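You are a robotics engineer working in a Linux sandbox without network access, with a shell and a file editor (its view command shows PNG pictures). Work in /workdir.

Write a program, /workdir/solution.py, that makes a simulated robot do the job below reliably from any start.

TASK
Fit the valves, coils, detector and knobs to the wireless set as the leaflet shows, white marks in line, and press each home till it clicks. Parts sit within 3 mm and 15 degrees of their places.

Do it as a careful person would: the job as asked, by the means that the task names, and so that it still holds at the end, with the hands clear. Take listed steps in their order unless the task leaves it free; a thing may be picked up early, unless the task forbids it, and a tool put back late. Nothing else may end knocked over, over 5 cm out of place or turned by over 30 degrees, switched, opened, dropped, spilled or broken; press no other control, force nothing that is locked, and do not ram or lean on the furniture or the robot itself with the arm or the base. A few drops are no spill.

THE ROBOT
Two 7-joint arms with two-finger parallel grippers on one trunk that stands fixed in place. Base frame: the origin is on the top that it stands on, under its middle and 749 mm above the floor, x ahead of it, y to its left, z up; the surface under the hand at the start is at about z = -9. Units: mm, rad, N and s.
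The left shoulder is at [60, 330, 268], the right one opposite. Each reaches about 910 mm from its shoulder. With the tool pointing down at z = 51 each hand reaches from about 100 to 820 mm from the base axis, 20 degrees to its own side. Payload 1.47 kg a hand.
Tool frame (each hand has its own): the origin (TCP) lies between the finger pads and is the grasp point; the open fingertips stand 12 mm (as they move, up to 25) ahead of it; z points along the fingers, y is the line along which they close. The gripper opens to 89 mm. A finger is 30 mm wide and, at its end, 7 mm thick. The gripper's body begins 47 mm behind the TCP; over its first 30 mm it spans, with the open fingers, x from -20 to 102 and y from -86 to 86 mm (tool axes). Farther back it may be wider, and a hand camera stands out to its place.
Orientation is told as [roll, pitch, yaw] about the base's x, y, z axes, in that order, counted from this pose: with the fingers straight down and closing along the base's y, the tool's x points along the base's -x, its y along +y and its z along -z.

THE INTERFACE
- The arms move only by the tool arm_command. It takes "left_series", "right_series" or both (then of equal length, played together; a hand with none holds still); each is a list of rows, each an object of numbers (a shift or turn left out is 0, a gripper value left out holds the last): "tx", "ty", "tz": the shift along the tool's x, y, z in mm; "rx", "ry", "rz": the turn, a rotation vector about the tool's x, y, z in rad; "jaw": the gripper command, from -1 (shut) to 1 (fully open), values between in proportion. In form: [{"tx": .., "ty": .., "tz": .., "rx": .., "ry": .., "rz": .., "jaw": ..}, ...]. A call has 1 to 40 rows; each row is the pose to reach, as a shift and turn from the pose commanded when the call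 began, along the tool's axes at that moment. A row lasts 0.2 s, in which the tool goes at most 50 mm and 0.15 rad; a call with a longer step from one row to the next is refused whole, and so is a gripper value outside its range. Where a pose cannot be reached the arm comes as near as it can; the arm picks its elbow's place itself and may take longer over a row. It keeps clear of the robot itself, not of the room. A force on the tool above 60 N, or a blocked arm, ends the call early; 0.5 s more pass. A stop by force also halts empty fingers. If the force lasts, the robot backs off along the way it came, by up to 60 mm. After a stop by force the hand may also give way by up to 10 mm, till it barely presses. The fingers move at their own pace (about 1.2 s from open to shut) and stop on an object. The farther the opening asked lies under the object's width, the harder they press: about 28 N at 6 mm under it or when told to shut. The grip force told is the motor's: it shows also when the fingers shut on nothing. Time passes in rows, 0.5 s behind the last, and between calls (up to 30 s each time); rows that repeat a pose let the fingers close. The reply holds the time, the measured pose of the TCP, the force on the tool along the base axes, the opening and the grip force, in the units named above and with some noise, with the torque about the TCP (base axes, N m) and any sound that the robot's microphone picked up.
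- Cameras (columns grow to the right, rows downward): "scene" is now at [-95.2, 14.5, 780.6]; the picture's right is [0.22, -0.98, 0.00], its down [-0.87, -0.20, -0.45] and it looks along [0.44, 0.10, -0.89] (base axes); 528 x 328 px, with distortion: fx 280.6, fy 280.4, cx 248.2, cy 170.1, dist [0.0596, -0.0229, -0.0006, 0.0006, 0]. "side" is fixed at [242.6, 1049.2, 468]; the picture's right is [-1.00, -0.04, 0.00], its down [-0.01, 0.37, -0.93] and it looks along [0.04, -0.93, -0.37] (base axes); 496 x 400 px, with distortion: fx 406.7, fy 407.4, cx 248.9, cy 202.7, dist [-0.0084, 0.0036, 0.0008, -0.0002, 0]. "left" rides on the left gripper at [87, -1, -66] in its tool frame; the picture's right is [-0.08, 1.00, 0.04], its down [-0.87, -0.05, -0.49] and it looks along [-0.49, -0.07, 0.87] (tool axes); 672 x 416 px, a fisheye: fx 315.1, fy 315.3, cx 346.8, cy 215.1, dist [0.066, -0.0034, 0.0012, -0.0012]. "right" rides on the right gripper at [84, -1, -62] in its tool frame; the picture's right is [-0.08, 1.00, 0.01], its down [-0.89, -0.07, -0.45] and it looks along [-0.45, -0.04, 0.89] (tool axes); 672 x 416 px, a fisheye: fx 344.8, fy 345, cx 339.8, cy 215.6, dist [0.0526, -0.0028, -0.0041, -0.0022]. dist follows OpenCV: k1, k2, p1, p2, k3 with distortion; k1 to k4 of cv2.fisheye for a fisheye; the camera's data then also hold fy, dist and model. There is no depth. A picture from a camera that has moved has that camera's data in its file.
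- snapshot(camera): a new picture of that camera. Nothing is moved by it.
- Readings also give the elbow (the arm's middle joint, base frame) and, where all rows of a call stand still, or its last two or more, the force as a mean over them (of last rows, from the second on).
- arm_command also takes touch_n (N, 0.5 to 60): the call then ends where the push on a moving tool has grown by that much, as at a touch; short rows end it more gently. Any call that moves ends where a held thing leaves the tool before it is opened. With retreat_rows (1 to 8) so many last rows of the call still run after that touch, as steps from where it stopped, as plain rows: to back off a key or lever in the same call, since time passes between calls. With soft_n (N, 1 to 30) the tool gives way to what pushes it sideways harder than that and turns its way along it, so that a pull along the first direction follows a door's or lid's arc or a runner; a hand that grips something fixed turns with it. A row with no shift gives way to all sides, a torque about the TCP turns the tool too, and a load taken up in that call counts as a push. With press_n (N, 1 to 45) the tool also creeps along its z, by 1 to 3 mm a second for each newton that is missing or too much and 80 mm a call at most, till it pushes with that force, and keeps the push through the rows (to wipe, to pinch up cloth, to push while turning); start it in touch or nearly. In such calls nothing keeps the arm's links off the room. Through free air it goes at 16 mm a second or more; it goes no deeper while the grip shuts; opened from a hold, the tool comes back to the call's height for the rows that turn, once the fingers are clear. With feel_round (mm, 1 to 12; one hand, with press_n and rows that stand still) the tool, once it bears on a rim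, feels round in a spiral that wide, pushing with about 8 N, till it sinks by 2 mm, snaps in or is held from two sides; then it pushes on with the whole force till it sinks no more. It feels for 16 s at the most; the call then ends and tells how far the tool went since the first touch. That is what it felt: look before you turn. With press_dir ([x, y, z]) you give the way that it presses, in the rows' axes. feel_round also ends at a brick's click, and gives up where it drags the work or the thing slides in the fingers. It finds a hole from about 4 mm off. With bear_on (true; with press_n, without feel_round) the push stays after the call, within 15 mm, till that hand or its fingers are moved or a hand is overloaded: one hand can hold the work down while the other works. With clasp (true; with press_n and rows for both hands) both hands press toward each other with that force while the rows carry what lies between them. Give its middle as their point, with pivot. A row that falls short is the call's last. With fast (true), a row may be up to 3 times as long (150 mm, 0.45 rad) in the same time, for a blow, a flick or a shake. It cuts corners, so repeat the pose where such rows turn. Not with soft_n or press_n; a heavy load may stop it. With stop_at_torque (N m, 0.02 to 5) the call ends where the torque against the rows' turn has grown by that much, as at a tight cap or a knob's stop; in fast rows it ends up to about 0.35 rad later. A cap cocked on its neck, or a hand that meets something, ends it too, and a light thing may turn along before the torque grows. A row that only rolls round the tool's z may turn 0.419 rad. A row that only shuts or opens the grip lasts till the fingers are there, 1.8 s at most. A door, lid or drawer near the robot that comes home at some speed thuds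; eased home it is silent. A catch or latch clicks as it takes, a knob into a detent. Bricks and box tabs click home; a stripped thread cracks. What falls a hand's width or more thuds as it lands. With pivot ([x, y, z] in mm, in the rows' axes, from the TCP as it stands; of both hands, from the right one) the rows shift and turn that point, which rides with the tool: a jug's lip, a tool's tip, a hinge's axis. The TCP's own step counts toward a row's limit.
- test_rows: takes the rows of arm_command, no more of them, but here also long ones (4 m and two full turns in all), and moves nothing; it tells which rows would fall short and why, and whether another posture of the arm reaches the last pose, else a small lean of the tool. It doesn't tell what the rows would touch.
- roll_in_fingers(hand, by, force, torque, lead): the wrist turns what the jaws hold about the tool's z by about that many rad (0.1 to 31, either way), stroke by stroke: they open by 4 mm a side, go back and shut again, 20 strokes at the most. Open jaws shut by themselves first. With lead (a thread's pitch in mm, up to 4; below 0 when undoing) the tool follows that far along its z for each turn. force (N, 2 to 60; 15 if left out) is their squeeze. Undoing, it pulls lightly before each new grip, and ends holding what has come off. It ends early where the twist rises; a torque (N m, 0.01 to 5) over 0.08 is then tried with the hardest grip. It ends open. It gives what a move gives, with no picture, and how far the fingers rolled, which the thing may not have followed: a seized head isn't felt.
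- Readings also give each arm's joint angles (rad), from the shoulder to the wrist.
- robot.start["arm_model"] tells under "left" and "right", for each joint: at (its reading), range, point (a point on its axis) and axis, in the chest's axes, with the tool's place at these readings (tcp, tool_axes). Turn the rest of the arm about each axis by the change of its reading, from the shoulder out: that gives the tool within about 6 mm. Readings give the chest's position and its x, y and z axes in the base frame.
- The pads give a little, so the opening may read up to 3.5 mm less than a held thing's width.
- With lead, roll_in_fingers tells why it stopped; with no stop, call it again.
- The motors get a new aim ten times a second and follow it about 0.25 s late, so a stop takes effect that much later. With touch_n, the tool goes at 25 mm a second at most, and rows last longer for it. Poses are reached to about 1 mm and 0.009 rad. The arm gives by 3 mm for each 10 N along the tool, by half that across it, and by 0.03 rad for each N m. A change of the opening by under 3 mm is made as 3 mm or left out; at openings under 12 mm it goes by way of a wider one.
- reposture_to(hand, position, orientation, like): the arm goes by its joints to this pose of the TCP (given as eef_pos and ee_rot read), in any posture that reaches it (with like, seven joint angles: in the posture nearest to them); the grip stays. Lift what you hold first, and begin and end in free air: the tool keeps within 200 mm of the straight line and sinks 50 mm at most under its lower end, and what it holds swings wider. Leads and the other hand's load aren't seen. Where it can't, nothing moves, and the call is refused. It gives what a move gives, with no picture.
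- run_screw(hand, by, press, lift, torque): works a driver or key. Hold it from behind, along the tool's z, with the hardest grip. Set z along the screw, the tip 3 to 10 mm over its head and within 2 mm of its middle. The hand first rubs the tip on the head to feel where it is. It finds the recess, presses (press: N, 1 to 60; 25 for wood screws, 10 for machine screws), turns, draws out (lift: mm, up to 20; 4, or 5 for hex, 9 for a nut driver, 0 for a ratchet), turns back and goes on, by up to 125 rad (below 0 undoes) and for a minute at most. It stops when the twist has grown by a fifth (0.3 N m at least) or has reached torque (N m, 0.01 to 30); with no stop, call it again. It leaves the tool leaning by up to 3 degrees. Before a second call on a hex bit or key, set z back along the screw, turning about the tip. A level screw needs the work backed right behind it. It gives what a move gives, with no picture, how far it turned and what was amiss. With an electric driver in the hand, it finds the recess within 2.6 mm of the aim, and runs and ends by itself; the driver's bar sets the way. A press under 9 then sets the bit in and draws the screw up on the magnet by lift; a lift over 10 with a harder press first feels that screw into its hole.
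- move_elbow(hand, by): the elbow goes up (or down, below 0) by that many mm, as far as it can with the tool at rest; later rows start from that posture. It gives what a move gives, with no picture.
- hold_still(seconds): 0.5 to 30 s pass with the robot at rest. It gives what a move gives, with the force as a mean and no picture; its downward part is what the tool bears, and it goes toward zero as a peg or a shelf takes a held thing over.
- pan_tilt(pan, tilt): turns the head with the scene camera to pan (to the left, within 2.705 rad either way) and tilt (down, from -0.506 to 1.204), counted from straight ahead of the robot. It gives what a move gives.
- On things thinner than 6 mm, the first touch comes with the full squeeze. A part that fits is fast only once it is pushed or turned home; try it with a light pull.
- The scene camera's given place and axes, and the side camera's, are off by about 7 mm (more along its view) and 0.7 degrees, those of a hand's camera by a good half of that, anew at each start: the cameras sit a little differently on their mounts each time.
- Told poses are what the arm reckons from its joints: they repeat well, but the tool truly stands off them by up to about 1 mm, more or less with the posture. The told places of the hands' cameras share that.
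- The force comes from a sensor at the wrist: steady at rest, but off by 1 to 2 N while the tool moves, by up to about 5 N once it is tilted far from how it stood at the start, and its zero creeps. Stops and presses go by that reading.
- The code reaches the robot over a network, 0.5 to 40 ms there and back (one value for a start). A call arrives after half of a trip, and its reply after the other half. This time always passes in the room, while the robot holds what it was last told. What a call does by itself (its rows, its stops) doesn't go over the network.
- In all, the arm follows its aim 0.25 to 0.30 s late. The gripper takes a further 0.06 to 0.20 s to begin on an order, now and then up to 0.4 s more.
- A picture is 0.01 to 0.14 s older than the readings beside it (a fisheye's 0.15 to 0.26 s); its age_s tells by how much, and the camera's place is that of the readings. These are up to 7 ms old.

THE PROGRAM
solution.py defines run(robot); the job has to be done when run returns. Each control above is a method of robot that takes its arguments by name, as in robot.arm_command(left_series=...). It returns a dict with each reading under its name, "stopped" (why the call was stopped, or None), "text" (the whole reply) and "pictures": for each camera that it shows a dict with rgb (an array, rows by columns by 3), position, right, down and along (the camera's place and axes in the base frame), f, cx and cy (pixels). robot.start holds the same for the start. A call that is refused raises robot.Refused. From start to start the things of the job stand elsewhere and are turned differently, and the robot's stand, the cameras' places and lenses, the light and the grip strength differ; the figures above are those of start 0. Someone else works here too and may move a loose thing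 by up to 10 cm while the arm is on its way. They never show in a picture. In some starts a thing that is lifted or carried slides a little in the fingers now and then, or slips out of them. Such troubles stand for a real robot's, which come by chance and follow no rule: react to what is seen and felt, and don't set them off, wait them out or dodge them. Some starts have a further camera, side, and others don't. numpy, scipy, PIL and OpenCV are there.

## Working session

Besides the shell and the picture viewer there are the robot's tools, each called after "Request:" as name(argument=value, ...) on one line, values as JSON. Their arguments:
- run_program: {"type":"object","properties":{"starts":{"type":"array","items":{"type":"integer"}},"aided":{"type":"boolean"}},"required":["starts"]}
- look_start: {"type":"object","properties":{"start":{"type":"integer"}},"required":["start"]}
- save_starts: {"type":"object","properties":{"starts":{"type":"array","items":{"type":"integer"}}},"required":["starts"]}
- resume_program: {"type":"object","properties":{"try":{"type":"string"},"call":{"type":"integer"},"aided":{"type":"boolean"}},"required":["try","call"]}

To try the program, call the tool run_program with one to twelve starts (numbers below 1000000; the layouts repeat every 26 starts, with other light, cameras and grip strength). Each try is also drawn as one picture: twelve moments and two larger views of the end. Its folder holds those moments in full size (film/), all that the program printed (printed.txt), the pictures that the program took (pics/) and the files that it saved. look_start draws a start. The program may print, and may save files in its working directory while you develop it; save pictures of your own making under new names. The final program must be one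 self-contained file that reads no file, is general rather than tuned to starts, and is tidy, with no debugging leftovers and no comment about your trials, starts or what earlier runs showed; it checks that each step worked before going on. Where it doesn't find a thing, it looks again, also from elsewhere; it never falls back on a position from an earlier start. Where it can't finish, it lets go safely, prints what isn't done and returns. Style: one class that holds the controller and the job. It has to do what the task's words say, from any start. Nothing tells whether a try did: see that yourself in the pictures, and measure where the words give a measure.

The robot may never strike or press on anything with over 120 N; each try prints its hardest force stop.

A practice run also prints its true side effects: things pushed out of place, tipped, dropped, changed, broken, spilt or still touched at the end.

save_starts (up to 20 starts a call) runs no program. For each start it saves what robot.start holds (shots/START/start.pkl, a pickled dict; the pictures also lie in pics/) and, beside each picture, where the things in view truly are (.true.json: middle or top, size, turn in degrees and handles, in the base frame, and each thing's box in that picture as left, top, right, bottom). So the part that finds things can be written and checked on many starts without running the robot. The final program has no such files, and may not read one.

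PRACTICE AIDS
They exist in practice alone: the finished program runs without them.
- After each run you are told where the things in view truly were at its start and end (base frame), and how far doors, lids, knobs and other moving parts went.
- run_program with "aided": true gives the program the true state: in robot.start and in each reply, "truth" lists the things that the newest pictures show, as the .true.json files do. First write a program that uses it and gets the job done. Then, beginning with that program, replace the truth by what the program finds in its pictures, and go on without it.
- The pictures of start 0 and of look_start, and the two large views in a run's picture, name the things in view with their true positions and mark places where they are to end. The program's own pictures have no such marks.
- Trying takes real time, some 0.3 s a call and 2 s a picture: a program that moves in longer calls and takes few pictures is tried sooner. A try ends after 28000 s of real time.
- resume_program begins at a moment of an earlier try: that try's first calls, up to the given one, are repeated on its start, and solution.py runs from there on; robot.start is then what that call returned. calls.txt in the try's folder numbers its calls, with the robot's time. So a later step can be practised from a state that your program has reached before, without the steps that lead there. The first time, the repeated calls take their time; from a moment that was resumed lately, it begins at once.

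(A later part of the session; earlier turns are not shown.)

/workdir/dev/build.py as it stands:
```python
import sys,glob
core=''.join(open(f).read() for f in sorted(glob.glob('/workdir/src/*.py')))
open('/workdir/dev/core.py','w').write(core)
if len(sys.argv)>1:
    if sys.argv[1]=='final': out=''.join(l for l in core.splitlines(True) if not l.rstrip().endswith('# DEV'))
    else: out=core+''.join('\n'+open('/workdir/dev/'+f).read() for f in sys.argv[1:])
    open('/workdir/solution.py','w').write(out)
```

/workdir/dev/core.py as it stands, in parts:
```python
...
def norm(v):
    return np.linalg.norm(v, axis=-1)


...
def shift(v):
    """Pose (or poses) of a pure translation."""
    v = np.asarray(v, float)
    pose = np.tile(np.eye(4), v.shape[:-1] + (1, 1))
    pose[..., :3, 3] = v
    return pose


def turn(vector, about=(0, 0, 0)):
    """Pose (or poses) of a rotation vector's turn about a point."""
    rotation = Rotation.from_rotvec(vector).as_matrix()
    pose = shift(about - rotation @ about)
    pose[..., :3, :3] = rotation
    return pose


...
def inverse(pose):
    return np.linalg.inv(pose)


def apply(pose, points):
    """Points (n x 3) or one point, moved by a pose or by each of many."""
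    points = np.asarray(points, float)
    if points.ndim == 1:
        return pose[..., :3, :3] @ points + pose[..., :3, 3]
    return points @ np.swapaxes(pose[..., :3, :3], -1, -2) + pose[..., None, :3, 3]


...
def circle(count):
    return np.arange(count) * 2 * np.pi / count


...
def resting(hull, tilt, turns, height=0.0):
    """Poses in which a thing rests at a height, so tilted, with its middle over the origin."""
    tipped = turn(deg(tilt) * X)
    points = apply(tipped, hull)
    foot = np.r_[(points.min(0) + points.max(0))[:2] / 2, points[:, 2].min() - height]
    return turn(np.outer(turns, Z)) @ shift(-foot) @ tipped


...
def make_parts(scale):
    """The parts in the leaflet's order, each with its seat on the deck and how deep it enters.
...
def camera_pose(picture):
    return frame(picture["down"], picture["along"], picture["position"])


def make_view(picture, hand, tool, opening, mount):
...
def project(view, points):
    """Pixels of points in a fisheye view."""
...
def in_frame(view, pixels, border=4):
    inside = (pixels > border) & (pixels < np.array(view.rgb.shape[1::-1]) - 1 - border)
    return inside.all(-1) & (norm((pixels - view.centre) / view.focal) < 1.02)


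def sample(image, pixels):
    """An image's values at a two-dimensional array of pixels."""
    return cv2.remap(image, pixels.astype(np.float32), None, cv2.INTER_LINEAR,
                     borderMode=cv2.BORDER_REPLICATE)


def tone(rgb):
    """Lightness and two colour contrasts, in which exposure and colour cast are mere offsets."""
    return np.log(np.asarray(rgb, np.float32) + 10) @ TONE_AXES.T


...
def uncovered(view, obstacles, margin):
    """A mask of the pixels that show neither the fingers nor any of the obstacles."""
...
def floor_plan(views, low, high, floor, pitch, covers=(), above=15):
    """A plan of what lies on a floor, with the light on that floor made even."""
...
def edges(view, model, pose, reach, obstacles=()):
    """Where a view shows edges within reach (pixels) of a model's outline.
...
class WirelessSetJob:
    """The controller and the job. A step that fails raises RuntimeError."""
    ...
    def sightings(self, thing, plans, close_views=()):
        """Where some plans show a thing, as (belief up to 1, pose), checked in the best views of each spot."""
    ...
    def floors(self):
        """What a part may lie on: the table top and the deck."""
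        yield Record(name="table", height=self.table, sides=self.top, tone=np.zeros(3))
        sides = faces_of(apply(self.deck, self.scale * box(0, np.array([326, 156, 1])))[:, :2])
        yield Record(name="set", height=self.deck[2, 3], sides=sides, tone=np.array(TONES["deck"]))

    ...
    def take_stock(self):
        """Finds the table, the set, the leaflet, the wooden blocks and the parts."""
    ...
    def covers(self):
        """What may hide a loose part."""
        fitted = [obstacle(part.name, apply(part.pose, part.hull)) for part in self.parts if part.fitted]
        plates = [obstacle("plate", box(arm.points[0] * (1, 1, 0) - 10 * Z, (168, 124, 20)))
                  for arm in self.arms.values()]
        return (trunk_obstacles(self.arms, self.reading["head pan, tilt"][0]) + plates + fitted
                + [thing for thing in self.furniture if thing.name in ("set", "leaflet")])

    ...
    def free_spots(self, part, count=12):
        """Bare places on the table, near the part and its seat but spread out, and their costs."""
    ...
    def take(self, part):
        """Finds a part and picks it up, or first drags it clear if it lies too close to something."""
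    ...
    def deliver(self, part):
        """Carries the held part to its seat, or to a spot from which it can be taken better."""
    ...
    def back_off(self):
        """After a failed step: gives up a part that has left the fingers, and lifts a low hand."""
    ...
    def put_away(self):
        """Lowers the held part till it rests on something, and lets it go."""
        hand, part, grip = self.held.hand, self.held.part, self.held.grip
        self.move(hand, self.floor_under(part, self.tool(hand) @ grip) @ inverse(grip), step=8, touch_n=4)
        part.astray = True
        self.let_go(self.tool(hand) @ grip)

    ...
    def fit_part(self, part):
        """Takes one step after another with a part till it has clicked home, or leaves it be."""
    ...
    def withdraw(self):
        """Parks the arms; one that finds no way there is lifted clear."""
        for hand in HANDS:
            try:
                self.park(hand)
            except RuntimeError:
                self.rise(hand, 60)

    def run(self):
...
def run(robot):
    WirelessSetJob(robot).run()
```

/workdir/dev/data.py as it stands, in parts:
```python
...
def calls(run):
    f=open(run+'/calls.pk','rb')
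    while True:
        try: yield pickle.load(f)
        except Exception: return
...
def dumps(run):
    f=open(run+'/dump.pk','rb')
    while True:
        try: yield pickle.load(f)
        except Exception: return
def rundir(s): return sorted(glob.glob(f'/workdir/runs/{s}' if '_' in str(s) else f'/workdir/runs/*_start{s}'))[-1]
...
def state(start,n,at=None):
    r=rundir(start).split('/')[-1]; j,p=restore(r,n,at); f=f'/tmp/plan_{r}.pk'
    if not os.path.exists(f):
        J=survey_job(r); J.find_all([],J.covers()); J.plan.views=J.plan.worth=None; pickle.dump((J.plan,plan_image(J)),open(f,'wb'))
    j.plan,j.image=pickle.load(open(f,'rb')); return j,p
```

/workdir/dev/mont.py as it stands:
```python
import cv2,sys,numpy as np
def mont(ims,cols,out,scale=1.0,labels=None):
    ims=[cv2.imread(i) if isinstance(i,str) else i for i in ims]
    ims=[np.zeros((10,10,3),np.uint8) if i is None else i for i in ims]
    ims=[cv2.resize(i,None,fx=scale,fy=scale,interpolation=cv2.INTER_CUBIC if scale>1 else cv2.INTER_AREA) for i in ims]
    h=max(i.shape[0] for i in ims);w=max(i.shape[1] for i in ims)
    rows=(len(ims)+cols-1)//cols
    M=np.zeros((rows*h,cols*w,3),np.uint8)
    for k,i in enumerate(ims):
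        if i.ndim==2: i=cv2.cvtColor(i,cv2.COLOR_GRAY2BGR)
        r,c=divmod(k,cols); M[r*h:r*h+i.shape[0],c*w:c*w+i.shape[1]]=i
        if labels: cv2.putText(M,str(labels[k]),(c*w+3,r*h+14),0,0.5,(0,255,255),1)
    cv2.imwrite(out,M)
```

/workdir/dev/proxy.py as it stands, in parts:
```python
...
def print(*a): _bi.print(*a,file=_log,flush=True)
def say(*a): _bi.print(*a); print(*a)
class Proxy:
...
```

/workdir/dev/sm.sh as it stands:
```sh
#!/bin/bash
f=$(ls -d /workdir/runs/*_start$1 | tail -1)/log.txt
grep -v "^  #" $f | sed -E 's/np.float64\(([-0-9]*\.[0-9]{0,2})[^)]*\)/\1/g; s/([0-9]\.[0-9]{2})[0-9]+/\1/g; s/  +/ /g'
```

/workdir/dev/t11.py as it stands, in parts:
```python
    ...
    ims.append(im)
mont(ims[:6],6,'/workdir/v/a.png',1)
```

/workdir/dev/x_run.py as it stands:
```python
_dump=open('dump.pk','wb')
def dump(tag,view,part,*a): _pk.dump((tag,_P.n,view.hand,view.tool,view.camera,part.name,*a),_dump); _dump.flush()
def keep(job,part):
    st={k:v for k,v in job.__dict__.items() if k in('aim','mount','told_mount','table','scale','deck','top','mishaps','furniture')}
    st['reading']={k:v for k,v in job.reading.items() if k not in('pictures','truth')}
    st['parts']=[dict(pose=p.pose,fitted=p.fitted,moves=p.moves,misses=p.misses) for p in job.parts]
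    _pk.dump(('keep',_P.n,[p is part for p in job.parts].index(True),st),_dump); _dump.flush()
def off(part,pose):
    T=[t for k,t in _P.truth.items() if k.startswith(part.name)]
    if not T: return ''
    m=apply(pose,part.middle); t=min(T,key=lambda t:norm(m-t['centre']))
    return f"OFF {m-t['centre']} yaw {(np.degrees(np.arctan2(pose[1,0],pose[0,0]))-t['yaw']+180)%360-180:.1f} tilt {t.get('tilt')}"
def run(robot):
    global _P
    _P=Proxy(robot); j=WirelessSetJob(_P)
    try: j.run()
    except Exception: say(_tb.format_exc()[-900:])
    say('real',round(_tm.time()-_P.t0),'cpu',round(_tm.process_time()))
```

```bash
cd /workdir/dev; cat > tspot.py <<'E'
"""replay the last two-view spot before each keep: tspot.py glob name [v]"""
from data import *
import re
def cast(j,view):
    pixels = project(view, j.plan.points[::3, ::3])
    bare = (j.plan.seen & (norm(j.plan.tones) < 0.1))[::3, ::3] & in_frame(view, pixels)
    bare &= sample(uncovered(view, j.furniture, 3), pixels) > 0.9
    if bare.any(): view.cast = np.median(tone(sample(view.rgb, pixels))[bare], 0)
    return view
def views_at(run,ns,j):
    V=[]
    for i,(nm,kw,r) in enumerate(calls(rundir(run))):
        if isinstance(r,dict) and 'left_eef_pos' in r: last=r
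        if i in ns:
            h=kw['camera']; p=dict(r['pictures'][h]); p['rgb']=cv2.imdecode(p['rgb'],1)
            v=make_view(p,h,camera_pose(p)@inverse(j.told_mount[h]),last[h+'_gripper_width'],j.mount[h]); v.truth=r.get('truth'); V.append(cast(j,v))
        if i>=max(ns): return V
def one(run):
    name=run.split('/')[-1]; o=[]; snaps=[int(m[1]) for l in open(run+'/log.txt') for m in [re.match(r'  #(\d+) spot/look_at/look snap',l)] if m]; cnt={}
    names=[p.name for p in make_parts(1)]
    for k in [d for d in dumps(run) if d[0]=='keep']:
        cnt[k[2]]=cnt.get(k[2],0)+1
        if sys.argv[2] not in names[k[2]] or cnt[k[2]]>5: continue
        j,p=state(name,k[1]); V=views_at(name,[n for n in snaps if n<=k[1]][-2:],j); near=apply(p.pose,p.middle); p.pose=None
        T=[t for t in V[0].truth or [] if t['name']==p.name]; t=min(T,key=lambda t:norm(near-t['centre'])) if T else dict(centre=near,tilt=-1)
        plan=floor_plan(V[:1],near-170,near+170,next(j.floors()),2.5,j.covers()); p.dbg2=[]
        F=j.sightings(p,[plan],V); F=sorted([d for d in p.dbg2 if norm(apply(d[2],p.middle)-t['centre'])<25],key=lambda d:-d[0]*d[1])
        tilt=[round(np.degrees(np.arccos(d[2][2,2].clip(-1,1)))) for d in F]
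        o.append(f"{name[-3:]} #{k[1]} {p.name[:5]} true {t['tilt']} "+('OK ' if F and abs(tilt[0]-t['tilt'])<15 else 'BAD ')+' '.join(f'{a}:{d[0]:.2f}*{d[1]:.2f}' for a,d in zip(tilt[:3],F)))
    return o
if __name__=='__main__':
    core.print=lambda *a:None
    for o in Pool(2).imap(one,sorted(glob.glob('/workdir/runs/'+sys.argv[1]))): print('\n'.join(o),flush=True)
E
OMP_NUM_THREADS=1 python3 tspot.py '017_*' knob
```

```text
182 #88 tunin true 0 OK 0:0.79*0.80 180:0.75*0.34 110:0.77*0.28
182 #130 tunin true 0 OK 0:0.78*0.77 110:0.72*0.31 180:0.75*0.21
182 #173 small true 0 OK 0:0.62*0.93 179:0.60*0.78 90:0.70*0.37
183 #109 tunin true 0 OK 0:0.73*0.82 180:0.69*0.34 110:0.71*0.33
183 #152 tunin true 0 OK 0:0.79*0.83 180:0.73*0.35 110:0.73*0.32
183 #225 small true 0 OK 0:0.87*0.95 177:0.86*0.81 90:0.86*0.46
185 #95 tunin true 0 OK 0:0.79*0.72 180:0.71*0.24 110:0.75*0.22
185 #157 tunin true 0 OK 1:0.79*0.84 180:0.75*0.33 110:0.78*0.27
185 #215 small true 0 OK 0:0.96*0.89 179:0.92*0.75 90:0.95*0.37
186 #92 tunin true 0 OK 0:0.83*0.78 110:0.75*0.26 180:0.73*0.23
186 #144 tunin true 0 OK 0:0.84*0.80 110:0.82*0.27 180:0.80*0.21
186 #194 small true 0 OK 0:0.88*0.94 180:0.87*0.78 90:0.88*0.46
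188 #88 tunin true 0 OK 0:0.80*0.74 157:0.76*0.36 110:0.72*0.25
188 #139 tunin true 0 OK 0:0.78*0.71 155:0.76*0.32 110:0.74*0.26
188 #196 small true 0 OK 0:0.84*0.93 180:0.81*0.72 90:0.85*0.41
190 #92 tunin true -1 OK 0:0.85*0.81 117:0.82*0.32 167:0.79*0.32
190 #190 tunin true -1 BAD 180:0.59*0.74 110:0.68*0.34 1:0.57*0.33
190 #265 tunin true -1 BAD 180:0.61*0.77 110:0.67*0.32 4:0.61*0.30
190 #277 tunin true -1 BAD 180:0.85*0.88 138:0.78*0.57 1:0.84*0.42
190 #289 tunin true -1 BAD 180:0.88*0.89 136:0.83*0.48 2:0.87*0.44
190 #465 tunin true -1 OK 0:0.86*0.73 180:0.78*0.24 110:0.75*0.24
190 #515 small true -1 OK 0:0.94*0.91 177:0.87*0.79 90:0.93*0.30
192 #86 tunin true 0 OK 0:0.79*0.82 110:0.79*0.28 180:0.72*0.28
192 #111 tunin true 0 OK 0:0.77*0.86 110:0.72*0.39 163:0.64*0.39
192 #161 tunin true 0 OK 0:0.80*0.85 110:0.77*0.34 180:0.76*0.30
192 #208 small true 0 OK 0:0.92*0.91 177:0.87*0.78 90:0.91*0.48
193 #94 tunin true 0 OK 0:0.82*0.80 168:0.77*0.34 110:0.77*0.23
193 #132 tunin true 0 OK 0:0.82*0.81 110:0.77*0.31 180:0.77*0.19
193 #171 small true 0 OK 0:0.88*0.95 180:0.87*0.76 90:0.89*0.49
195 #90 tunin true 0 OK 0:0.81*0.78 180:0.76*0.24 110:0.71*0.21
195 #109 tunin true 0 OK 0:0.76*0.86 180:0.73*0.33 127:0.74*0.27
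195 #298 tunin true 0 OK 0:0.76*0.78 165:0.75*0.31 110:0.73*0.28
195 #347 small true 0 OK 4:0.87*0.94 180:0.86*0.79 90:0.86*0.43
199 #89 tunin true 0 OK 0:0.82*0.79 110:0.76*0.32 180:0.78*0.30
199 #155 tunin true 0 OK 0:0.82*0.75 180:0.78*0.34 110:0.78*0.27
199 #206 small true 0 OK 0:0.78*0.78 179:0.75*0.70 90:0.78*0.43
200 #87 tunin true 0 OK 0:0.82*0.80 110:0.74*0.30 164:0.71*0.31
200 #127 tunin true 0 OK 0:0.80*0.83 110:0.77*0.40 180:0.75*0.29
200 #169 small true 0 OK 0:0.87*0.92 177:0.86*0.77 90:0.88*0.41
201 #86 tunin true 0 OK 0:0.80*0.87 180:0.78*0.34 110:0.77*0.31
201 #127 tunin true 0 OK 0:0.82*0.73 180:0.79*0.27 110:0.78*0.19
201 #148 tunin true 180 OK 180:0.92*0.82 118:0.89*0.54 0:0.87*0.30
201 #160 tunin true 180 OK 180:0.88*0.88 113:0.87*0.49 1:0.88*0.46
201 #172 tunin true 180 OK 180:0.87*0.86 133:0.85*0.59 4:0.84*0.47
201 #184 tunin true 180 OK 180:0.89*0.86 124:0.87*0.55 3:0.87*0.42
201 #365 small true 0 BAD 164:0.55*0.51 18:0.52*0.38 90:0.54*0.24
201 #402 small true 0 OK 0:0.42*0.81 180:0.46*0.52 90:0.44*0.35
201 #421 small true 0 OK 0:0.51*0.84 180:0.54*0.53 90:0.53*0.20
201 #463 small true 0 OK 0:0.49*0.83 180:0.52*0.59 90:0.51*0.38
201 #506 small true 0 OK 0:0.48*0.87 180:0.51*0.62 90:0.51*0.20
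```

```bash
cd /workdir/dev; cat > x_flip.py <<'E'
def force(j,part,tilt,kind):
    kinds=part.grip_kinds; part.grip_kinds=[kinds[kind]]; part.misses=9
    def stop(part):
        spots,c=j.free_spots(part); places=(shift(spots)[:,None]@turn(np.outer(circle(8),Z))).reshape(-1,4,4)
        yield places@resting(part.hull,tilt,[0]),np.repeat(c,8)
    j.stopovers=stop; print('FORCE',part.name,tilt)
    try:
        for _ in range(3):
            if not j.held: j.take(part)
        j.deliver(part)
    except RuntimeError as e:
        say('FORCE TROUBLE',part.name,tilt,e); j.back_off()
        if j.held: j.put_away()
    del j.stopovers; part.grip_kinds=kinds; part.moves=part.misses=0
def run(robot):
    global _P
    _P=Proxy(robot); j=WirelessSetJob(_P)
    try:
        j.take_stock()
        for part,steps in zip(j.parts,([(85,0),(155,1)],[(85,0)],[(70,0),(165,1)])):
            for s in steps: force(j,part,*s)
            print('FIT',part.name); j.fit_part(part); say(part.name,part.fitted,part.moves)
        j.withdraw()
    except Exception: say(_tb.format_exc()[-900:])
E
python3 build.py proxy.py x_flip.py
```

```text
(no output)
```

Request:
run_program(starts=[208,209,210,213,215,220], aided=true)

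```text
start 208: the program ran to its end; ended at 145 s after 90 calls; force stops 0; side effects: none; picture: runs/019_start208/film.png
truly, at the start (base frame, mm): wireless set middle [314.0, 73.0, 33.0], turned -101.0 degrees; green valve middle [153.0, 80.0, 8.0], turned 49.0 degrees; red valve middle [88.0, -191.0, 8.0], turned 84.0 degrees; blue valve middle [147.0, -61.0, 8.0], turned -45.0 degrees; yellow valve middle [448.0, -46.0, 8.0], turned -55.0 degrees; orange coil middle [399.0, 389.0, 0.0], turned -50.0 degrees; purple coil middle [224.0, 430.0, 0.0], turned -3.0 degrees; crystal detector middle [611.0, 448.0, 0.0], turned 75.0 degrees; tuning knob middle [603.0, 256.0, 3.0], turned -5.0 degrees; small knob middle [149.0, 255.0, 3.0], turned 75.0 degrees; tuning knob middle [509.0, 388.0, 3.0], turned 139.0 degrees; coil block middle [387.0, 308.0, 1.0], turned -105.0 degrees; leaflet middle [607.0, 16.0, 114.0], turned -102.0 degrees; valve block middle [277.0, -207.0, -3.0], turned -104.0 degrees
truly, at the end (base frame, mm): wireless set middle [314.0, 73.0, 33.0], turned -101.0 degrees; green valve middle [153.0, 80.0, 8.0], turned 49.0 degrees; red valve middle [88.0, -191.0, 8.0], turned 84.0 degrees; blue valve middle [147.0, -61.0, 8.0], turned -45.0 degrees; yellow valve middle [448.0, -46.0, 8.0], turned -55.0 degrees; orange coil middle [399.0, 389.0, 0.0], turned -50.0 degrees; purple coil middle [224.0, 430.0, 0.0], turned -3.0 degrees; crystal detector middle [611.0, 448.0, 0.0], turned 75.0 degrees; tuning knob middle [603.0, 256.0, 3.0], turned -5.0 degrees; small knob middle [149.0, 255.0, 3.0], turned 75.0 degrees; tuning knob middle [509.0, 388.0, 3.0], turned 139.0 degrees; coil block middle [387.0, 308.0, 1.0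], turned -105.0 degrees; leaflet middle [607.0, 16.0, 114.0], turned -102.0 degrees
Traceback (most recent call last):
  File "solution.py", line 1932, in run
    for s in steps: force(j,part,*s)
                    ~~~~~^^^^^^^^^^^
  File "solution.py", line 1920, in force
    if not j.held: j.take(part)
                   ~~~~~~^^^^^^
  File "solution.py", line 1595, in take
    self.locate(part)
    ~~~~~~~~~~~^^^^^^
  File "solution.py", line 1395, in locate
    print("located", off(part, part.pose))  # DEV
                     ^^^
NameError: name 'off' is not defined

start 209: the program ran to its end; ended at 146 s after 90 calls; force stops 0; side effects: none; picture: runs/019_start209/film.png
truly, at the start (base frame, mm): wireless set middle [315.0, 96.0, 39.0], turned -80.0 degrees; green valve middle [549.0, -213.0, 13.0], turned 117.0 degrees; red valve middle [400.0, -322.0, 14.0], turned -160.0 degrees; blue valve middle [280.0, -246.0, 19.0], turned 161.0 degrees; yellow valve middle [213.0, -151.0, 14.0], turned -131.0 degrees; orange coil middle [399.0, 381.0, 5.0], turned -43.0 degrees; purple coil middle [476.0, 444.0, 5.0], turned -162.0 degrees; crystal detector middle [254.0, 486.0, 5.0], turned 84.0 degrees; tuning knob middle [59.0, 202.0, 8.0], turned -75.0 degrees; small knob middle [90.0, 475.0, 8.0], turned 89.0 degrees; tuning knob middle [323.0, 491.0, 8.0], turned -157.0 degrees; leaflet middle [575.0, 143.0, 127.0], turned -85.0 degrees; coil block middle [266.0, 354.0, 6.0], turned -77.0 degrees; valve block middle [358.0, -190.0, 2.0], turned -81.0 degrees
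truly, at the end (base frame, mm): wireless set middle [315.0, 96.0, 39.0], turned -80.0 degrees; green valve middle [549.0, -213.0, 13.0], turned 117.0 degrees; red valve middle [400.0, -322.0, 14.0], turned -160.0 degrees; blue valve middle [280.0, -246.0, 19.0], turned 161.0 degrees; yellow valve middle [213.0, -151.0, 14.0], turned -131.0 degrees; orange coil middle [399.0, 381.0, 5.0], turned -43.0 degrees; purple coil middle [476.0, 444.0, 5.0], turned -162.0 degrees; crystal detector middle [254.0, 486.0, 5.0], turned 84.0 degrees; tuning knob middle [59.0, 202.0, 8.0], turned -75.0 degrees; small knob middle [90.0, 475.0, 8.0], turned 89.0 degrees; tuning knob middle [323.0, 491.0, 8.0], turned -157.0 degrees; coil block middle [266.0, 354.0, 6.0], turned -77.0 degrees; leaflet middle [575.0, 143.0, 127.0], turned -85.0 degrees
Traceback (most recent call last):
  File "solution.py", line 1932, in run
    for s in steps: force(j,part,*s)
                    ~~~~~^^^^^^^^^^^
  File "solution.py", line 1920, in force
    if not j.held: j.take(part)
                   ~~~~~~^^^^^^
  File "solution.py", line 1595, in take
    self.locate(part)
    ~~~~~~~~~~~^^^^^^
  File "solution.py", line 1395, in locate
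    print("located", off(part, part.pose))  # DEV
                     ^^^
NameError: name 'off' is not defined

start 210: the program ran to its end; ended at 156 s after 95 calls; force stops 0; side effects: none; picture: runs/019_start210/film.png
truly, at the start (base frame, mm): wireless set middle [296.0, 174.0, 37.0], turned -80.0 degrees; green valve middle [459.0, 137.0, 14.0], turned -72.0 degrees; red valve middle [111.0, -62.0, 14.0], turned 164.0 degrees; blue valve middle [184.0, -195.0, 14.0], turned 159.0 degrees; yellow valve middle [513.0, -147.0, 14.0], turned 19.0 degrees; orange coil middle [400.0, 385.0, 6.0], turned -158.0 degrees; purple coil middle [436.0, 561.0, 6.0], turned 111.0 degrees; crystal detector middle [207.0, 601.0, 6.0], turned -169.0 degrees; tuning knob middle [94.0, 494.0, 9.0], turned -108.0 degrees; small knob middle [151.0, 194.0, 9.0], turned -4.0 degrees; tuning knob middle [281.0, 514.0, 9.0], turned 51.0 degrees; leaflet middle [581.0, 243.0, 137.0], turned -78.0 degrees; coil block middle [278.0, 413.0, 7.0], turned -83.0 degrees; valve block middle [358.0, -139.0, 3.0], turned -65.0 degrees
truly, at the end (base frame, mm): wireless set middle [296.0, 174.0, 37.0], turned -80.0 degrees; green valve middle [459.0, 137.0, 14.0], turned -72.0 degrees; red valve middle [111.0, -62.0, 14.0], turned 164.0 degrees; blue valve middle [184.0, -195.0, 14.0], turned 159.0 degrees; yellow valve middle [513.0, -147.0, 14.0], turned 19.0 degrees; orange coil middle [400.0, 385.0, 6.0], turned -158.0 degrees; purple coil middle [436.0, 561.0, 6.0], turned 111.0 degrees; crystal detector middle [207.0, 601.0, 6.0], turned -169.0 degrees; tuning knob middle [94.0, 494.0, 9.0], turned -108.0 degrees; small knob middle [151.0, 194.0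, 9.0], turned -4.0 degrees; tuning knob middle [281.0, 514.0, 9.0], turned 51.0 degrees; coil block middle [278.0, 413.0, 7.0], turned -83.0 degrees
Traceback (most recent call last):
  File "solution.py", line 1932, in run
    for s in steps: force(j,part,*s)
                    ~~~~~^^^^^^^^^^^
  File "solution.py", line 1920, in force
    if not j.held: j.take(part)
                   ~~~~~~^^^^^^
  File "solution.py", line 1595, in take
    self.locate(part)
    ~~~~~~~~~~~^^^^^^
  File "solution.py", line 1395, in locate
    print("located", off(part, part.pose))  # DEV
                     ^^^
NameError: name 'off' is not defined

start 213: the program ran to its end; ended at 152 s after 89 calls; force stops 0; side effects: none; picture: runs/019_start213/film.png
truly, at the start (base frame, mm): wireless set middle [247.0, 51.0, 42.0], turned 78.0 degrees; green valve middle [445.0, -128.0, 16.0], turned -148.0 degrees; red valve middle [145.0, -252.0, 15.0], turned 116.0 degrees; blue valve middle [440.0, -384.0, 16.0], turned 168.0 degrees; yellow valve middle [462.0, -252.0, 16.0], turned -94.0 degrees; orange coil middle [387.0, 440.0, 7.0], turned 51.0 degrees; purple coil middle [660.0, 395.0, 7.0], turned 162.0 degrees; crystal detector middle [454.0, -6.0, 7.0], turned -171.0 degrees; tuning knob middle [467.0, 160.0, 10.0], turned -98.0 degrees; small knob middle [192.0, 294.0, 10.0], turned -4.0 degrees; tuning knob middle [562.0, 346.0, 10.0], turned 91.0 degrees; leaflet middle [651.0, -52.0, 135.0], turned -96.0 degrees; valve block middle [312.0, -250.0, 4.0], turned -103.0 degrees; coil block middle [406.0, 300.0, 8.0], turned -101.0 degrees
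truly, at the end (base frame, mm): wireless set middle [247.0, 51.0, 42.0], turned 78.0 degrees; green valve middle [445.0, -128.0, 16.0], turned -148.0 degrees; red valve middle [145.0, -252.0, 15.0], turned 116.0 degrees; blue valve middle [440.0, -384.0, 16.0], turned 168.0 degrees; yellow valve middle [462.0, -252.0, 16.0], turned -94.0 degrees; orange coil middle [387.0, 440.0, 7.0], turned 51.0 degrees; purple coil middle [660.0, 395.0, 7.0], turned 162.0 degrees; crystal detector middle [454.0, -6.0, 7.0], turned -171.0 degrees; tuning knob middle [467.0, 160.0, 10.0], turned -98.0 degrees; small knob middle [192.0, 294.0, 10.0], turned -4.0 degrees; tuning knob middle [562.0, 346.0, 10.0], turned 91.0 degrees; coil block middle [406.0, 300.0, 8.0], turned -101.0 degrees; leaflet middle [651.0, -52.0, 135.0], turned -96.0 degrees
Traceback (most recent call last):
  File "solution.py", line 1932, in run
    for s in steps: force(j,part,*s)
                    ~~~~~^^^^^^^^^^^
  File "solution.py", line 1920, in force
    if not j.held: j.take(part)
                   ~~~~~~^^^^^^
  File "solution.py", line 1595, in take
    self.locate(part)
    ~~~~~~~~~~~^^^^^^
  File "solution.py", line 1395, in locate
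    print("located", off(part, part.pose))  # DEV
                     ^^^
NameError: name 'off' is not defined

start 215: the program ran to its end; ended at 160 s after 97 calls; force stops 0; side effects: none; picture: runs/019_start215/film.png
truly, at the start (base frame, mm): wireless set middle [365.0, 90.0, 33.0], turned -98.0 degrees; green valve middle [415.0, -197.0, 10.0], turned 123.0 degrees; red valve middle [98.0, -115.0, 10.0], turned -70.0 degrees; blue valve middle [159.0, -7.0, 10.0], turned -37.0 degrees; yellow valve middle [232.0, -295.0, 10.0], turned -67.0 degrees; orange coil middle [294.0, 478.0, 2.0], turned 62.0 degrees; purple coil middle [651.0, 455.0, 2.0], turned 167.0 degrees; crystal detector middle [164.0, 172.0, 2.0], turned -47.0 degrees; tuning knob middle [519.0, 423.0, 5.0], turned 3.0 degrees; small knob middle [591.0, 280.0, 5.0], turned -52.0 degrees; tuning knob middle [418.0, 472.0, 5.0], turned 29.0 degrees; leaflet middle [659.0, -18.0, 130.0], turned -109.0 degrees; coil block middle [434.0, 336.0, 3.0], turned -103.0 degrees; valve block middle [294.0, -190.0, 0.0], turned -104.0 degrees
truly, at the end (base frame, mm): wireless set middle [365.0, 90.0, 33.0], turned -98.0 degrees; green valve middle [415.0, -197.0, 10.0], turned 123.0 degrees; red valve middle [98.0, -115.0, 10.0], turned -70.0 degrees; blue valve middle [159.0, -7.0, 10.0], turned -37.0 degrees; yellow valve middle [232.0, -295.0, 10.0], turned -67.0 degrees; orange coil middle [294.0, 478.0, 2.0], turned 62.0 degrees; purple coil middle [651.0, 455.0, 2.0], turned 167.0 degrees; crystal detector middle [164.0, 172.0, 2.0], turned -47.0 degrees; tuning knob middle [519.0, 423.0, 5.0], turned 3.0 degrees; small knob middle [591.0, 280.0, 5.0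], turned -52.0 degrees; tuning knob middle [418.0, 472.0, 5.0], turned 29.0 degrees; coil block middle [434.0, 336.0, 3.0], turned -103.0 degrees
Traceback (most recent call last):
  File "solution.py", line 1932, in run
    for s in steps: force(j,part,*s)
                    ~~~~~^^^^^^^^^^^
  File "solution.py", line 1920, in force
    if not j.held: j.take(part)
                   ~~~~~~^^^^^^
  File "solution.py", line 1595, in take
    self.locate(part)
    ~~~~~~~~~~~^^^^^^
  File "solution.py", line 1395, in locate
    print("located", off(part, part.pose))  # DEV
                     ^^^
NameError: name 'off' is not defined

start 220: the program ran to its end; ended at 143 s after 87 calls; force stops 0; side effects: none; picture: runs/019_start220/film.png
truly, at the start (base frame, mm): wireless set middle [266.0, -113.0, 34.0], turned -95.0 degrees; green valve middle [377.0, -335.0, 10.0], turned -149.0 degrees; red valve middle [386.0, -175.0, 10.0], turned 147.0 degrees; blue valve middle [70.0, -155.0, 10.0], turned -44.0 degrees; yellow valve middle [346.0, -545.0, 10.0], turned -87.0 degrees; orange coil middle [548.0, 184.0, 3.0], turned 72.0 degrees; purple coil middle [411.0, 21.0, 3.0], turned -4.0 degrees; crystal detector middle [397.0, -79.0, 3.0], turned -32.0 degrees; tuning knob middle [132.0, 198.0, 6.0], turned 174.0 degrees; small knob middle [53.0, 218.0, 6.0], turned 41.0 degrees; tuning knob middle [374.0, 375.0, 6.0], turned -68.0 degrees; coil block middle [321.0, 144.0, 4.0], turned -118.0 degrees; leaflet middle [583.0, -164.0, 122.0], turned -105.0 degrees; valve block middle [258.0, -393.0, 0.0], turned -94.0 degrees
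truly, at the end (base frame, mm): wireless set middle [266.0, -113.0, 34.0], turned -95.0 degrees; green valve middle [377.0, -335.0, 10.0], turned -149.0 degrees; red valve middle [386.0, -175.0, 10.0], turned 147.0 degrees; blue valve middle [70.0, -155.0, 10.0], turned -44.0 degrees; yellow valve middle [346.0, -545.0, 10.0], turned -87.0 degrees; orange coil middle [548.0, 184.0, 3.0], turned 72.0 degrees; purple coil middle [411.0, 21.0, 3.0], turned -4.0 degrees; crystal detector middle [397.0, -79.0, 3.0], turned -32.0 degrees; tuning knob middle [132.0, 198.0, 6.0], turned 174.0 degrees; small knob middle [53.0, 218.0, 6.0], turned 41.0 degrees; tuning knob middle [374.0, 375.0, 6.0], turned -68.0 degrees; coil block middle [321.0, 144.0, 4.0], turned -118.0 degrees
Traceback (most recent call last):
  File "solution.py", line 1932, in run
    for s in steps: force(j,part,*s)
                    ~~~~~^^^^^^^^^^^
  File "solution.py", line 1920, in force
    if not j.held: j.take(part)
                   ~~~~~~^^^^^^
  File "solution.py", line 1595, in take
    self.locate(part)
    ~~~~~~~~~~~^^^^^^
  File "solution.py", line 1395, in locate
    print("located", off(part, part.pose))  # DEV
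                     ^^^
NameError: name 'off' is not defined
```

```bash
cd /workdir/dev; python3 - <<'E'
s=open('x_run.py').read(); i=s.index('def run(robot)')
if i:
    open('proxy.py','a').write(s[:i]); open('x_run.py','w').write(s[i:])
E
rm -rf ../runs/019_* ../runs/018_*; python3 build.py proxy.py x_flip.py; grep -c "^def off" ../solution.py; df -h /workdir | tail -1
```

```text
1
/dev/vda        252G  7.9G   74G  10% /
```

Request:
run_program(starts=[208,209,210,213,220], aided=true)

```text
start 208: the program ran to its end; ended at 740 s after 485 calls; force stops 0; side effects: none; picture: runs/020_start208/film.png
truly, at the start (base frame, mm): wireless set middle [314.0, 73.0, 33.0], turned -101.0 degrees; green valve middle [153.0, 80.0, 8.0], turned 49.0 degrees; red valve middle [88.0, -191.0, 8.0], turned 84.0 degrees; blue valve middle [147.0, -61.0, 8.0], turned -45.0 degrees; yellow valve middle [448.0, -46.0, 8.0], turned -55.0 degrees; orange coil middle [399.0, 389.0, 0.0], turned -50.0 degrees; purple coil middle [224.0, 430.0, 0.0], turned -3.0 degrees; crystal detector middle [611.0, 448.0, 0.0], turned 75.0 degrees; tuning knob middle [603.0, 256.0, 3.0], turned -5.0 degrees; small knob middle [149.0, 255.0, 3.0], turned 75.0 degrees; tuning knob middle [509.0, 388.0, 3.0], turned 139.0 degrees; coil block middle [387.0, 308.0, 1.0], turned -105.0 degrees; leaflet middle [607.0, 16.0, 114.0], turned -102.0 degrees; valve block middle [277.0, -207.0, -3.0], turned -104.0 degrees
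truly, at the end (base frame, mm): wireless set middle [314.0, 73.0, 33.0], turned -101.0 degrees; green valve middle [153.0, 80.0, 8.0], turned 49.0 degrees; red valve middle [88.0, -191.0, 8.0], turned 84.0 degrees; blue valve middle [147.0, -61.0, 8.0], turned -45.0 degrees; yellow valve middle [448.0, -46.0, 8.0], turned -55.0 degrees; orange coil middle [399.0, 389.0, 0.0], turned -50.0 degrees; purple coil middle [224.0, 430.0, 0.0], turned -3.0 degrees; crystal detector middle [611.0, 448.0, 0.0], turned 75.0 degrees; tuning knob middle [252.0, -50.0, 72.0], turned -101.0 degrees; small knob middle [263.0, 8.0, 72.0], turned -167.0 degrees; tuning knob middle [273.0, 66.0, 72.0], turned -101.0 degrees
TROUBLE tuning knob the left arm finds no way to its goal
tuning knob True 2
tuning knob True 1
small knob True 0

start 209: the program ran to its end; ended at 623 s after 422 calls; force stops 0; side effects: none; picture: runs/020_start209/film.png
truly, at the start (base frame, mm): wireless set middle [315.0, 96.0, 39.0], turned -80.0 degrees; green valve middle [549.0, -213.0, 13.0], turned 117.0 degrees; red valve middle [400.0, -322.0, 14.0], turned -160.0 degrees; blue valve middle [280.0, -246.0, 19.0], turned 161.0 degrees; yellow valve middle [213.0, -151.0, 14.0], turned -131.0 degrees; orange coil middle [399.0, 381.0, 5.0], turned -43.0 degrees; purple coil middle [476.0, 444.0, 5.0], turned -162.0 degrees; crystal detector middle [254.0, 486.0, 5.0], turned 84.0 degrees; tuning knob middle [59.0, 202.0, 8.0], turned -75.0 degrees; small knob middle [90.0, 475.0, 8.0], turned 89.0 degrees; tuning knob middle [323.0, 491.0, 8.0], turned -157.0 degrees; leaflet middle [575.0, 143.0, 127.0], turned -85.0 degrees; coil block middle [266.0, 354.0, 6.0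], turned -77.0 degrees; valve block middle [358.0, -190.0, 2.0], turned -81.0 degrees
truly, at the end (base frame, mm): wireless set middle [315.0, 96.0, 39.0], turned -80.0 degrees; green valve middle [549.0, -213.0, 13.0], turned 117.0 degrees; red valve middle [400.0, -322.0, 14.0], turned -160.0 degrees; blue valve middle [280.0, -246.0, 19.0], turned 161.0 degrees; yellow valve middle [213.0, -151.0, 14.0], turned -131.0 degrees; orange coil middle [399.0, 381.0, 5.0], turned -43.0 degrees; purple coil middle [476.0, 444.0, 5.0], turned -162.0 degrees; crystal detector middle [254.0, 486.0, 5.0], turned 84.0 degrees; tuning knob middle [300.0, -41.0, 78.0], turned -82.0 degrees; small knob middle [290.0, 17.0, 78.0], turned -84.0 degrees; tuning knob middle [279.0, 75.0, 78.0], turned -77.0 degrees
tuning knob True 2
tuning knob True 1
small knob True 0

start 210: the program ran to its end; ended at 675 s after 421 calls; force stops 0; side effects: none; picture: runs/020_start210/film.png
truly, at the start (base frame, mm): wireless set middle [296.0, 174.0, 37.0], turned -80.0 degrees; green valve middle [459.0, 137.0, 14.0], turned -72.0 degrees; red valve middle [111.0, -62.0, 14.0], turned 164.0 degrees; blue valve middle [184.0, -195.0, 14.0], turned 159.0 degrees; yellow valve middle [513.0, -147.0, 14.0], turned 19.0 degrees; orange coil middle [400.0, 385.0, 6.0], turned -158.0 degrees; purple coil middle [436.0, 561.0, 6.0], turned 111.0 degrees; crystal detector middle [207.0, 601.0, 6.0], turned -169.0 degrees; tuning knob middle [94.0, 494.0, 9.0], turned -108.0 degrees; small knob middle [151.0, 194.0, 9.0], turned -4.0 degrees; tuning knob middle [281.0, 514.0, 9.0], turned 51.0 degrees; leaflet middle [581.0, 243.0, 137.0], turned -78.0 degrees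; coil block middle [278.0, 413.0, 7.0], turned -83.0 degrees; valve block middle [358.0, -139.0, 3.0], turned -65.0 degrees
truly, at the end (base frame, mm): wireless set middle [296.0, 174.0, 37.0], turned -80.0 degrees; green valve middle [459.0, 137.0, 14.0], turned -72.0 degrees; red valve middle [111.0, -62.0, 14.0], turned 164.0 degrees; blue valve middle [184.0, -195.0, 14.0], turned 159.0 degrees; yellow valve middle [513.0, -147.0, 14.0], turned 19.0 degrees; orange coil middle [400.0, 385.0, 6.0], turned -158.0 degrees; purple coil middle [436.0, 561.0, 6.0], turned 111.0 degrees; crystal detector middle [207.0, 601.0, 6.0], turned -169.0 degrees; tuning knob middle [282.0, 45.0, 74.0], turned -80.0 degrees; small knob middle [103.0, 164.0, 9.0], turned -4.0 degrees; tuning knob middle [263.0, 154.0, 74.0], turned -80.0 degrees; coil block middle [278.0, 413.0, 7.0], turned -83.0 degrees; valve block middle [358.0, -139.0, 3.0], turned -65.0 degrees
tuning knob True 2
tuning knob True 1
FORCE TROUBLE small knob 70 the right arm finds no way to its goal
drag small knob [-50.88 -31.79   0.  ] 34.3 [-0.34  0.33 -0.88]
drag small knob [-21.36 -21.07   0.  ] 34.3 [-0.33  0.33 -0.88]
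drag small knob [20.53 21.87  0.  ] 34.1 [-0.29  0.17 -0.94]
Traceback (most recent call last):
  File "solution.py", line 1944, in run
    for s in steps: force(j,part,*s)
                    ~~~~~^^^^^^^^^^^
  File "solution.py", line 1933, in force
    j.deliver(part)
    ~~~~~~~~~^^^^^^
  File "solution.py", line 1709, in deliver
    self.put_away()
    ~~~~~~~~~~~~~^^
  File "solution.py", line 1814, in put_away
    hand, part, grip = self.held.hand, self.held.part, self.held.grip
                       ^^^^^^^^^^^^^^
AttributeError: 'NoneType' object has no attribute 'hand'

start 213: the program ran to its end; ended at 650 s after 428 calls; force stops 0; side effects: none; picture: runs/020_start213/film.png
truly, at the start (base frame, mm): wireless set middle [247.0, 51.0, 42.0], turned 78.0 degrees; green valve middle [445.0, -128.0, 16.0], turned -148.0 degrees; red valve middle [145.0, -252.0, 15.0], turned 116.0 degrees; blue valve middle [440.0, -384.0, 16.0], turned 168.0 degrees; yellow valve middle [462.0, -252.0, 16.0], turned -94.0 degrees; orange coil middle [387.0, 440.0, 7.0], turned 51.0 degrees; purple coil middle [660.0, 395.0, 7.0], turned 162.0 degrees; crystal detector middle [454.0, -6.0, 7.0], turned -171.0 degrees; tuning knob middle [467.0, 160.0, 10.0], turned -98.0 degrees; small knob middle [192.0, 294.0, 10.0], turned -4.0 degrees; tuning knob middle [562.0, 346.0, 10.0], turned 91.0 degrees; leaflet middle [651.0, -52.0, 135.0], turned -96.0 degrees; valve block middle [312.0, -250.0, 4.0], turned -103.0 degrees; coil block middle [406.0, 300.0, 8.0], turned -101.0 degrees
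truly, at the end (base frame, mm): wireless set middle [247.0, 51.0, 42.0], turned 78.0 degrees; green valve middle [445.0, -128.0, 16.0], turned -148.0 degrees; red valve middle [145.0, -252.0, 15.0], turned 116.0 degrees; blue valve middle [440.0, -384.0, 16.0], turned 168.0 degrees; yellow valve middle [462.0, -252.0, 16.0], turned -94.0 degrees; orange coil middle [387.0, 440.0, 7.0], turned 51.0 degrees; purple coil middle [660.0, 395.0, 7.0], turned 162.0 degrees; crystal detector middle [454.0, -6.0, 7.0], turned -171.0 degrees; tuning knob middle [316.0, 180.0, 83.0], turned 77.0 degrees; small knob middle [303.0, 119.0, 83.0], turned -29.0 degrees; tuning knob middle [290.0, 58.0, 83.0], turned 78.0 degrees
tuning knob True 2
tuning knob True 1
small knob True 0

start 220: the program ran to its end; ended at 651 s after 411 calls; force stops 0; side effects: none; picture: runs/020_start220/film.png
truly, at the start (base frame, mm): wireless set middle [266.0, -113.0, 34.0], turned -95.0 degrees; green valve middle [377.0, -335.0, 10.0], turned -149.0 degrees; red valve middle [386.0, -175.0, 10.0], turned 147.0 degrees; blue valve middle [70.0, -155.0, 10.0], turned -44.0 degrees; yellow valve middle [346.0, -545.0, 10.0], turned -87.0 degrees; orange coil middle [548.0, 184.0, 3.0], turned 72.0 degrees; purple coil middle [411.0, 21.0, 3.0], turned -4.0 degrees; crystal detector middle [397.0, -79.0, 3.0], turned -32.0 degrees; tuning knob middle [132.0, 198.0, 6.0], turned 174.0 degrees; small knob middle [53.0, 218.0, 6.0], turned 41.0 degrees; tuning knob middle [374.0, 375.0, 6.0], turned -68.0 degrees; coil block middle [321.0, 144.0, 4.0], turned -118.0 degrees; leaflet middle [583.0, -164.0, 122.0], turned -105.0 degrees; valve block middle [258.0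, -393.0, 0.0], turned -94.0 degrees
truly, at the end (base frame, mm): wireless set middle [266.0, -113.0, 34.0], turned -95.0 degrees; green valve middle [377.0, -335.0, 10.0], turned -149.0 degrees; red valve middle [386.0, -175.0, 10.0], turned 147.0 degrees; blue valve middle [70.0, -155.0, 10.0], turned -44.0 degrees; yellow valve middle [346.0, -545.0, 10.0], turned -87.0 degrees; orange coil middle [548.0, 184.0, 3.0], turned 72.0 degrees; purple coil middle [411.0, 21.0, 3.0], turned -4.0 degrees; crystal detector middle [397.0, -79.0, 3.0], turned -32.0 degrees; tuning knob middle [219.0, -231.0, 70.0], turned -95.0 degrees; small knob middle [224.0, -177.0, 70.0], turned 157.0 degrees; tuning knob middle [229.0, -123.0, 70.0], turned -95.0 degrees
tuning knob True 2
tuning knob True 1
small knob True 0
```

```bash
cd /workdir/dev; for s in 209 213; do ./sm.sh $s | sed -n '/FORCE small/,$p' | grep -E "^(FORCE|FIT|PLAN|spot|located|probe|PRESS|TROUBLE)" | cut -c1-130; done; ./sm.sh 210 | sed -n '/FORCE small/,$p' | grep -E "^(FORCE|FIT|PLAN|spot|located|drag)" | cut -c1-130; grep -E "would|REFUSED" ../runs/020_start210/log.txt | tail -5 | cut -c1-200; grep -c thud ../runs/020_*/log.txt
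```

```text
FORCE small knob 70
spot small knob [(0.8, 1, 1.0), (0.58, 2, -1.0), (0.52, 1, 1.0)]
located OFF [-0.8 -0.06 0.52] yaw -91.6 tilt 0
PLAN small knob left False 3.5 (30, 0.1) [ 89.2 474.94 -3.38] [388.56 468.56 8.03]
FORCE small knob 165
spot purple coil [(0.69, 1, -0.02), (0.47, 1, -0.02), (0.19, 42, 1.0)]
spot orange coil [(0.64, 1, -0.02), (0.41, 1, -0.02), (0.28, 77, 1.0)]
spot small knob [(0.66, 4, 0.0), (0.48, 5, -0.01), (0.46, 5, 1.0)]
located OFF [-2.81 -0.85 0.77] yaw -0.5 tilt 90
PLAN small knob left False 3.0 (135, 0.3) [406.83 486.33 8.77] [393.17 476. 21.71]
FIT small knob
spot purple coil [(0.5, 1, -0.02), (0.43, 2, -0.02), (0.04, 39, 1.0)]
spot orange coil [(0.7, 1, -0.02), (0.48, 1, -0.02), (0.11, 67, 1.0)]
spot small knob [(0.81, 6, 1.0), (0.62, 7, -1.0), (0.43, 7, -1.0)]
located OFF [-1.11 -0.27 0.52] yaw -5.4 tilt 0
PLAN small knob left True 0.2 (0, 0.0) [401.89 473.73 -3.38] [290.1 17.68 65.7 ]
probe [0. 0.] 5.8
PRESS small knob [-3. 3.3 18.25] 0.14
FORCE small knob 70
spot small knob [(0.82, 0, 1.0), (0.66, 2, -1.0), (0.5, 0, 1.0)]
located OFF [0.79 0.45 0.11] yaw 2.2 tilt 0
PLAN small knob left False 2.3 (45, 0.6) [192.79 294.45 -2.43] [244.15 411.85 9.6 ]
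FORCE small knob 165
spot small knob [(0.72, 5, -0.0), (0.5, 5, 0.96), (0.48, 7, 0.04)]
located OFF [-2.27 2.08 0.39] yaw 179.8 tilt 90
PLAN small knob left False 1.8 (135, 0.3) [263.71 391.33 10.39] [249.89 401.89 24.03]
FIT small knob
spot small knob [(0.83, 7, 1.0), (0.66, 8, -1.0), (0.41, 8, -1.0)]
located OFF [0.13 0.36 0.11] yaw 11.6 tilt 0
PLAN small knob left True 0.5 (15, 0.0) [257.13 408.36 -2.43] [303.55 119.09 70.5 ]
probe [0. 0.] 6.4
PRESS small knob [-4.49 3.45 26.34] -0.31
FORCE small knob 70
spot small knob [(0.76, 1, 1.0), (0.63, 1, -1.0), (0.49, 1, 1.0)]
located OFF [-0.85 -0.63 -0.11] yaw 4.6 tilt 0
PLAN small knob right False 6.9 (30, 4.2) [150.15 193.37 -2.24] [461.04 -21.04 8.43]
FORCE TROUBLE small knob 70 the right arm finds no way to its goal
FORCE small knob 165
spot small knob [(0.72, 1, 1.0), (0.64, 2, 0.0), (0.59, 2, -1.0)]
located OFF [ 0.23 -0.58 -0.11] yaw 1.8 tilt 0
drag small knob [-50.88 -31.79 0. ] 34.3 [-0.34 0.33 -0.88]
spot small knob [(0.81, 4, 1.0), (0.59, 4, -1.0), (0.51, 4, 1.0)]
located OFF [-0.74 0.23 -0.11] yaw -0.2 tilt 0
drag small knob [-21.36 -21.07 0. ] 34.3 [-0.33 0.33 -0.88]
spot small knob [(0.76, 1, 1.0), (0.67, 0, -1.0), (0.48, 1, 1.0)]
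located OFF [-0.58 0.63 -0.11] yaw 0.0 tilt 0
drag small knob [20.53 21.87 0. ] 34.1 [-0.29 0.17 -0.94]
../runs/020_start208/log.txt:1
../runs/020_start209/log.txt:0
../runs/020_start210/log.txt:0
../runs/020_start213/log.txt:0
../runs/020_start220/log.txt:0
```

```bash
cd /workdir/dev; cat > tmp.py <<'E'
from tspot import *
core.print=lambda *a:None
ims=[]
for s in 208,209,213,220:
    run=rundir(s); name=run.split('/')[-1]
    snaps=[int(m[1]) for l in open(run+'/log.txt') for m in [re.match(r'  #(\d+) spot/look_at/look snap',l)] if m]
    k=[d for d in dumps(run) if d[0]=='keep' and d[2]==2 and abs(d[3]['parts'][2]['pose'][2,2])<0.3]
    if not k: continue
    k=k[0]; j,p=state(name,k[1]); V=views_at(name,[n for n in snaps if n<=k[1]][-2:],j)
    for v in V:
        c=project(v,apply(p.pose,p.middle)).round().astype(int); z=4; im=cv2.resize(np.clip(v.rgb[c[1]-40:c[1]+40,c[0]-40:c[0]+40]*1.3,0,255).astype(np.uint8)[...,::-1],None,fx=z,fy=z,interpolation=cv2.INTER_CUBIC)
        e=edges(v,p.model,p.pose,3)
        for u in project(v,e.points)[::2]: cv2.circle(im,tuple(((u-c+40.5)*z).astype(int)),1,(0,255,0),-1)
        cv2.circle(im,tuple(((project(v,apply(p.pose,28*Z))-c+40.5)*z).astype(int)),3,(0,0,255),-1)
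        ims.append(im)
cv2.imwrite('/workdir/v/a.png',np.vstack([np.hstack(ims[0::2]),np.hstack(ims[1::2])]))
E
OMP_NUM_THREADS=1 python3 tmp.py
```

```text
(no output)
```

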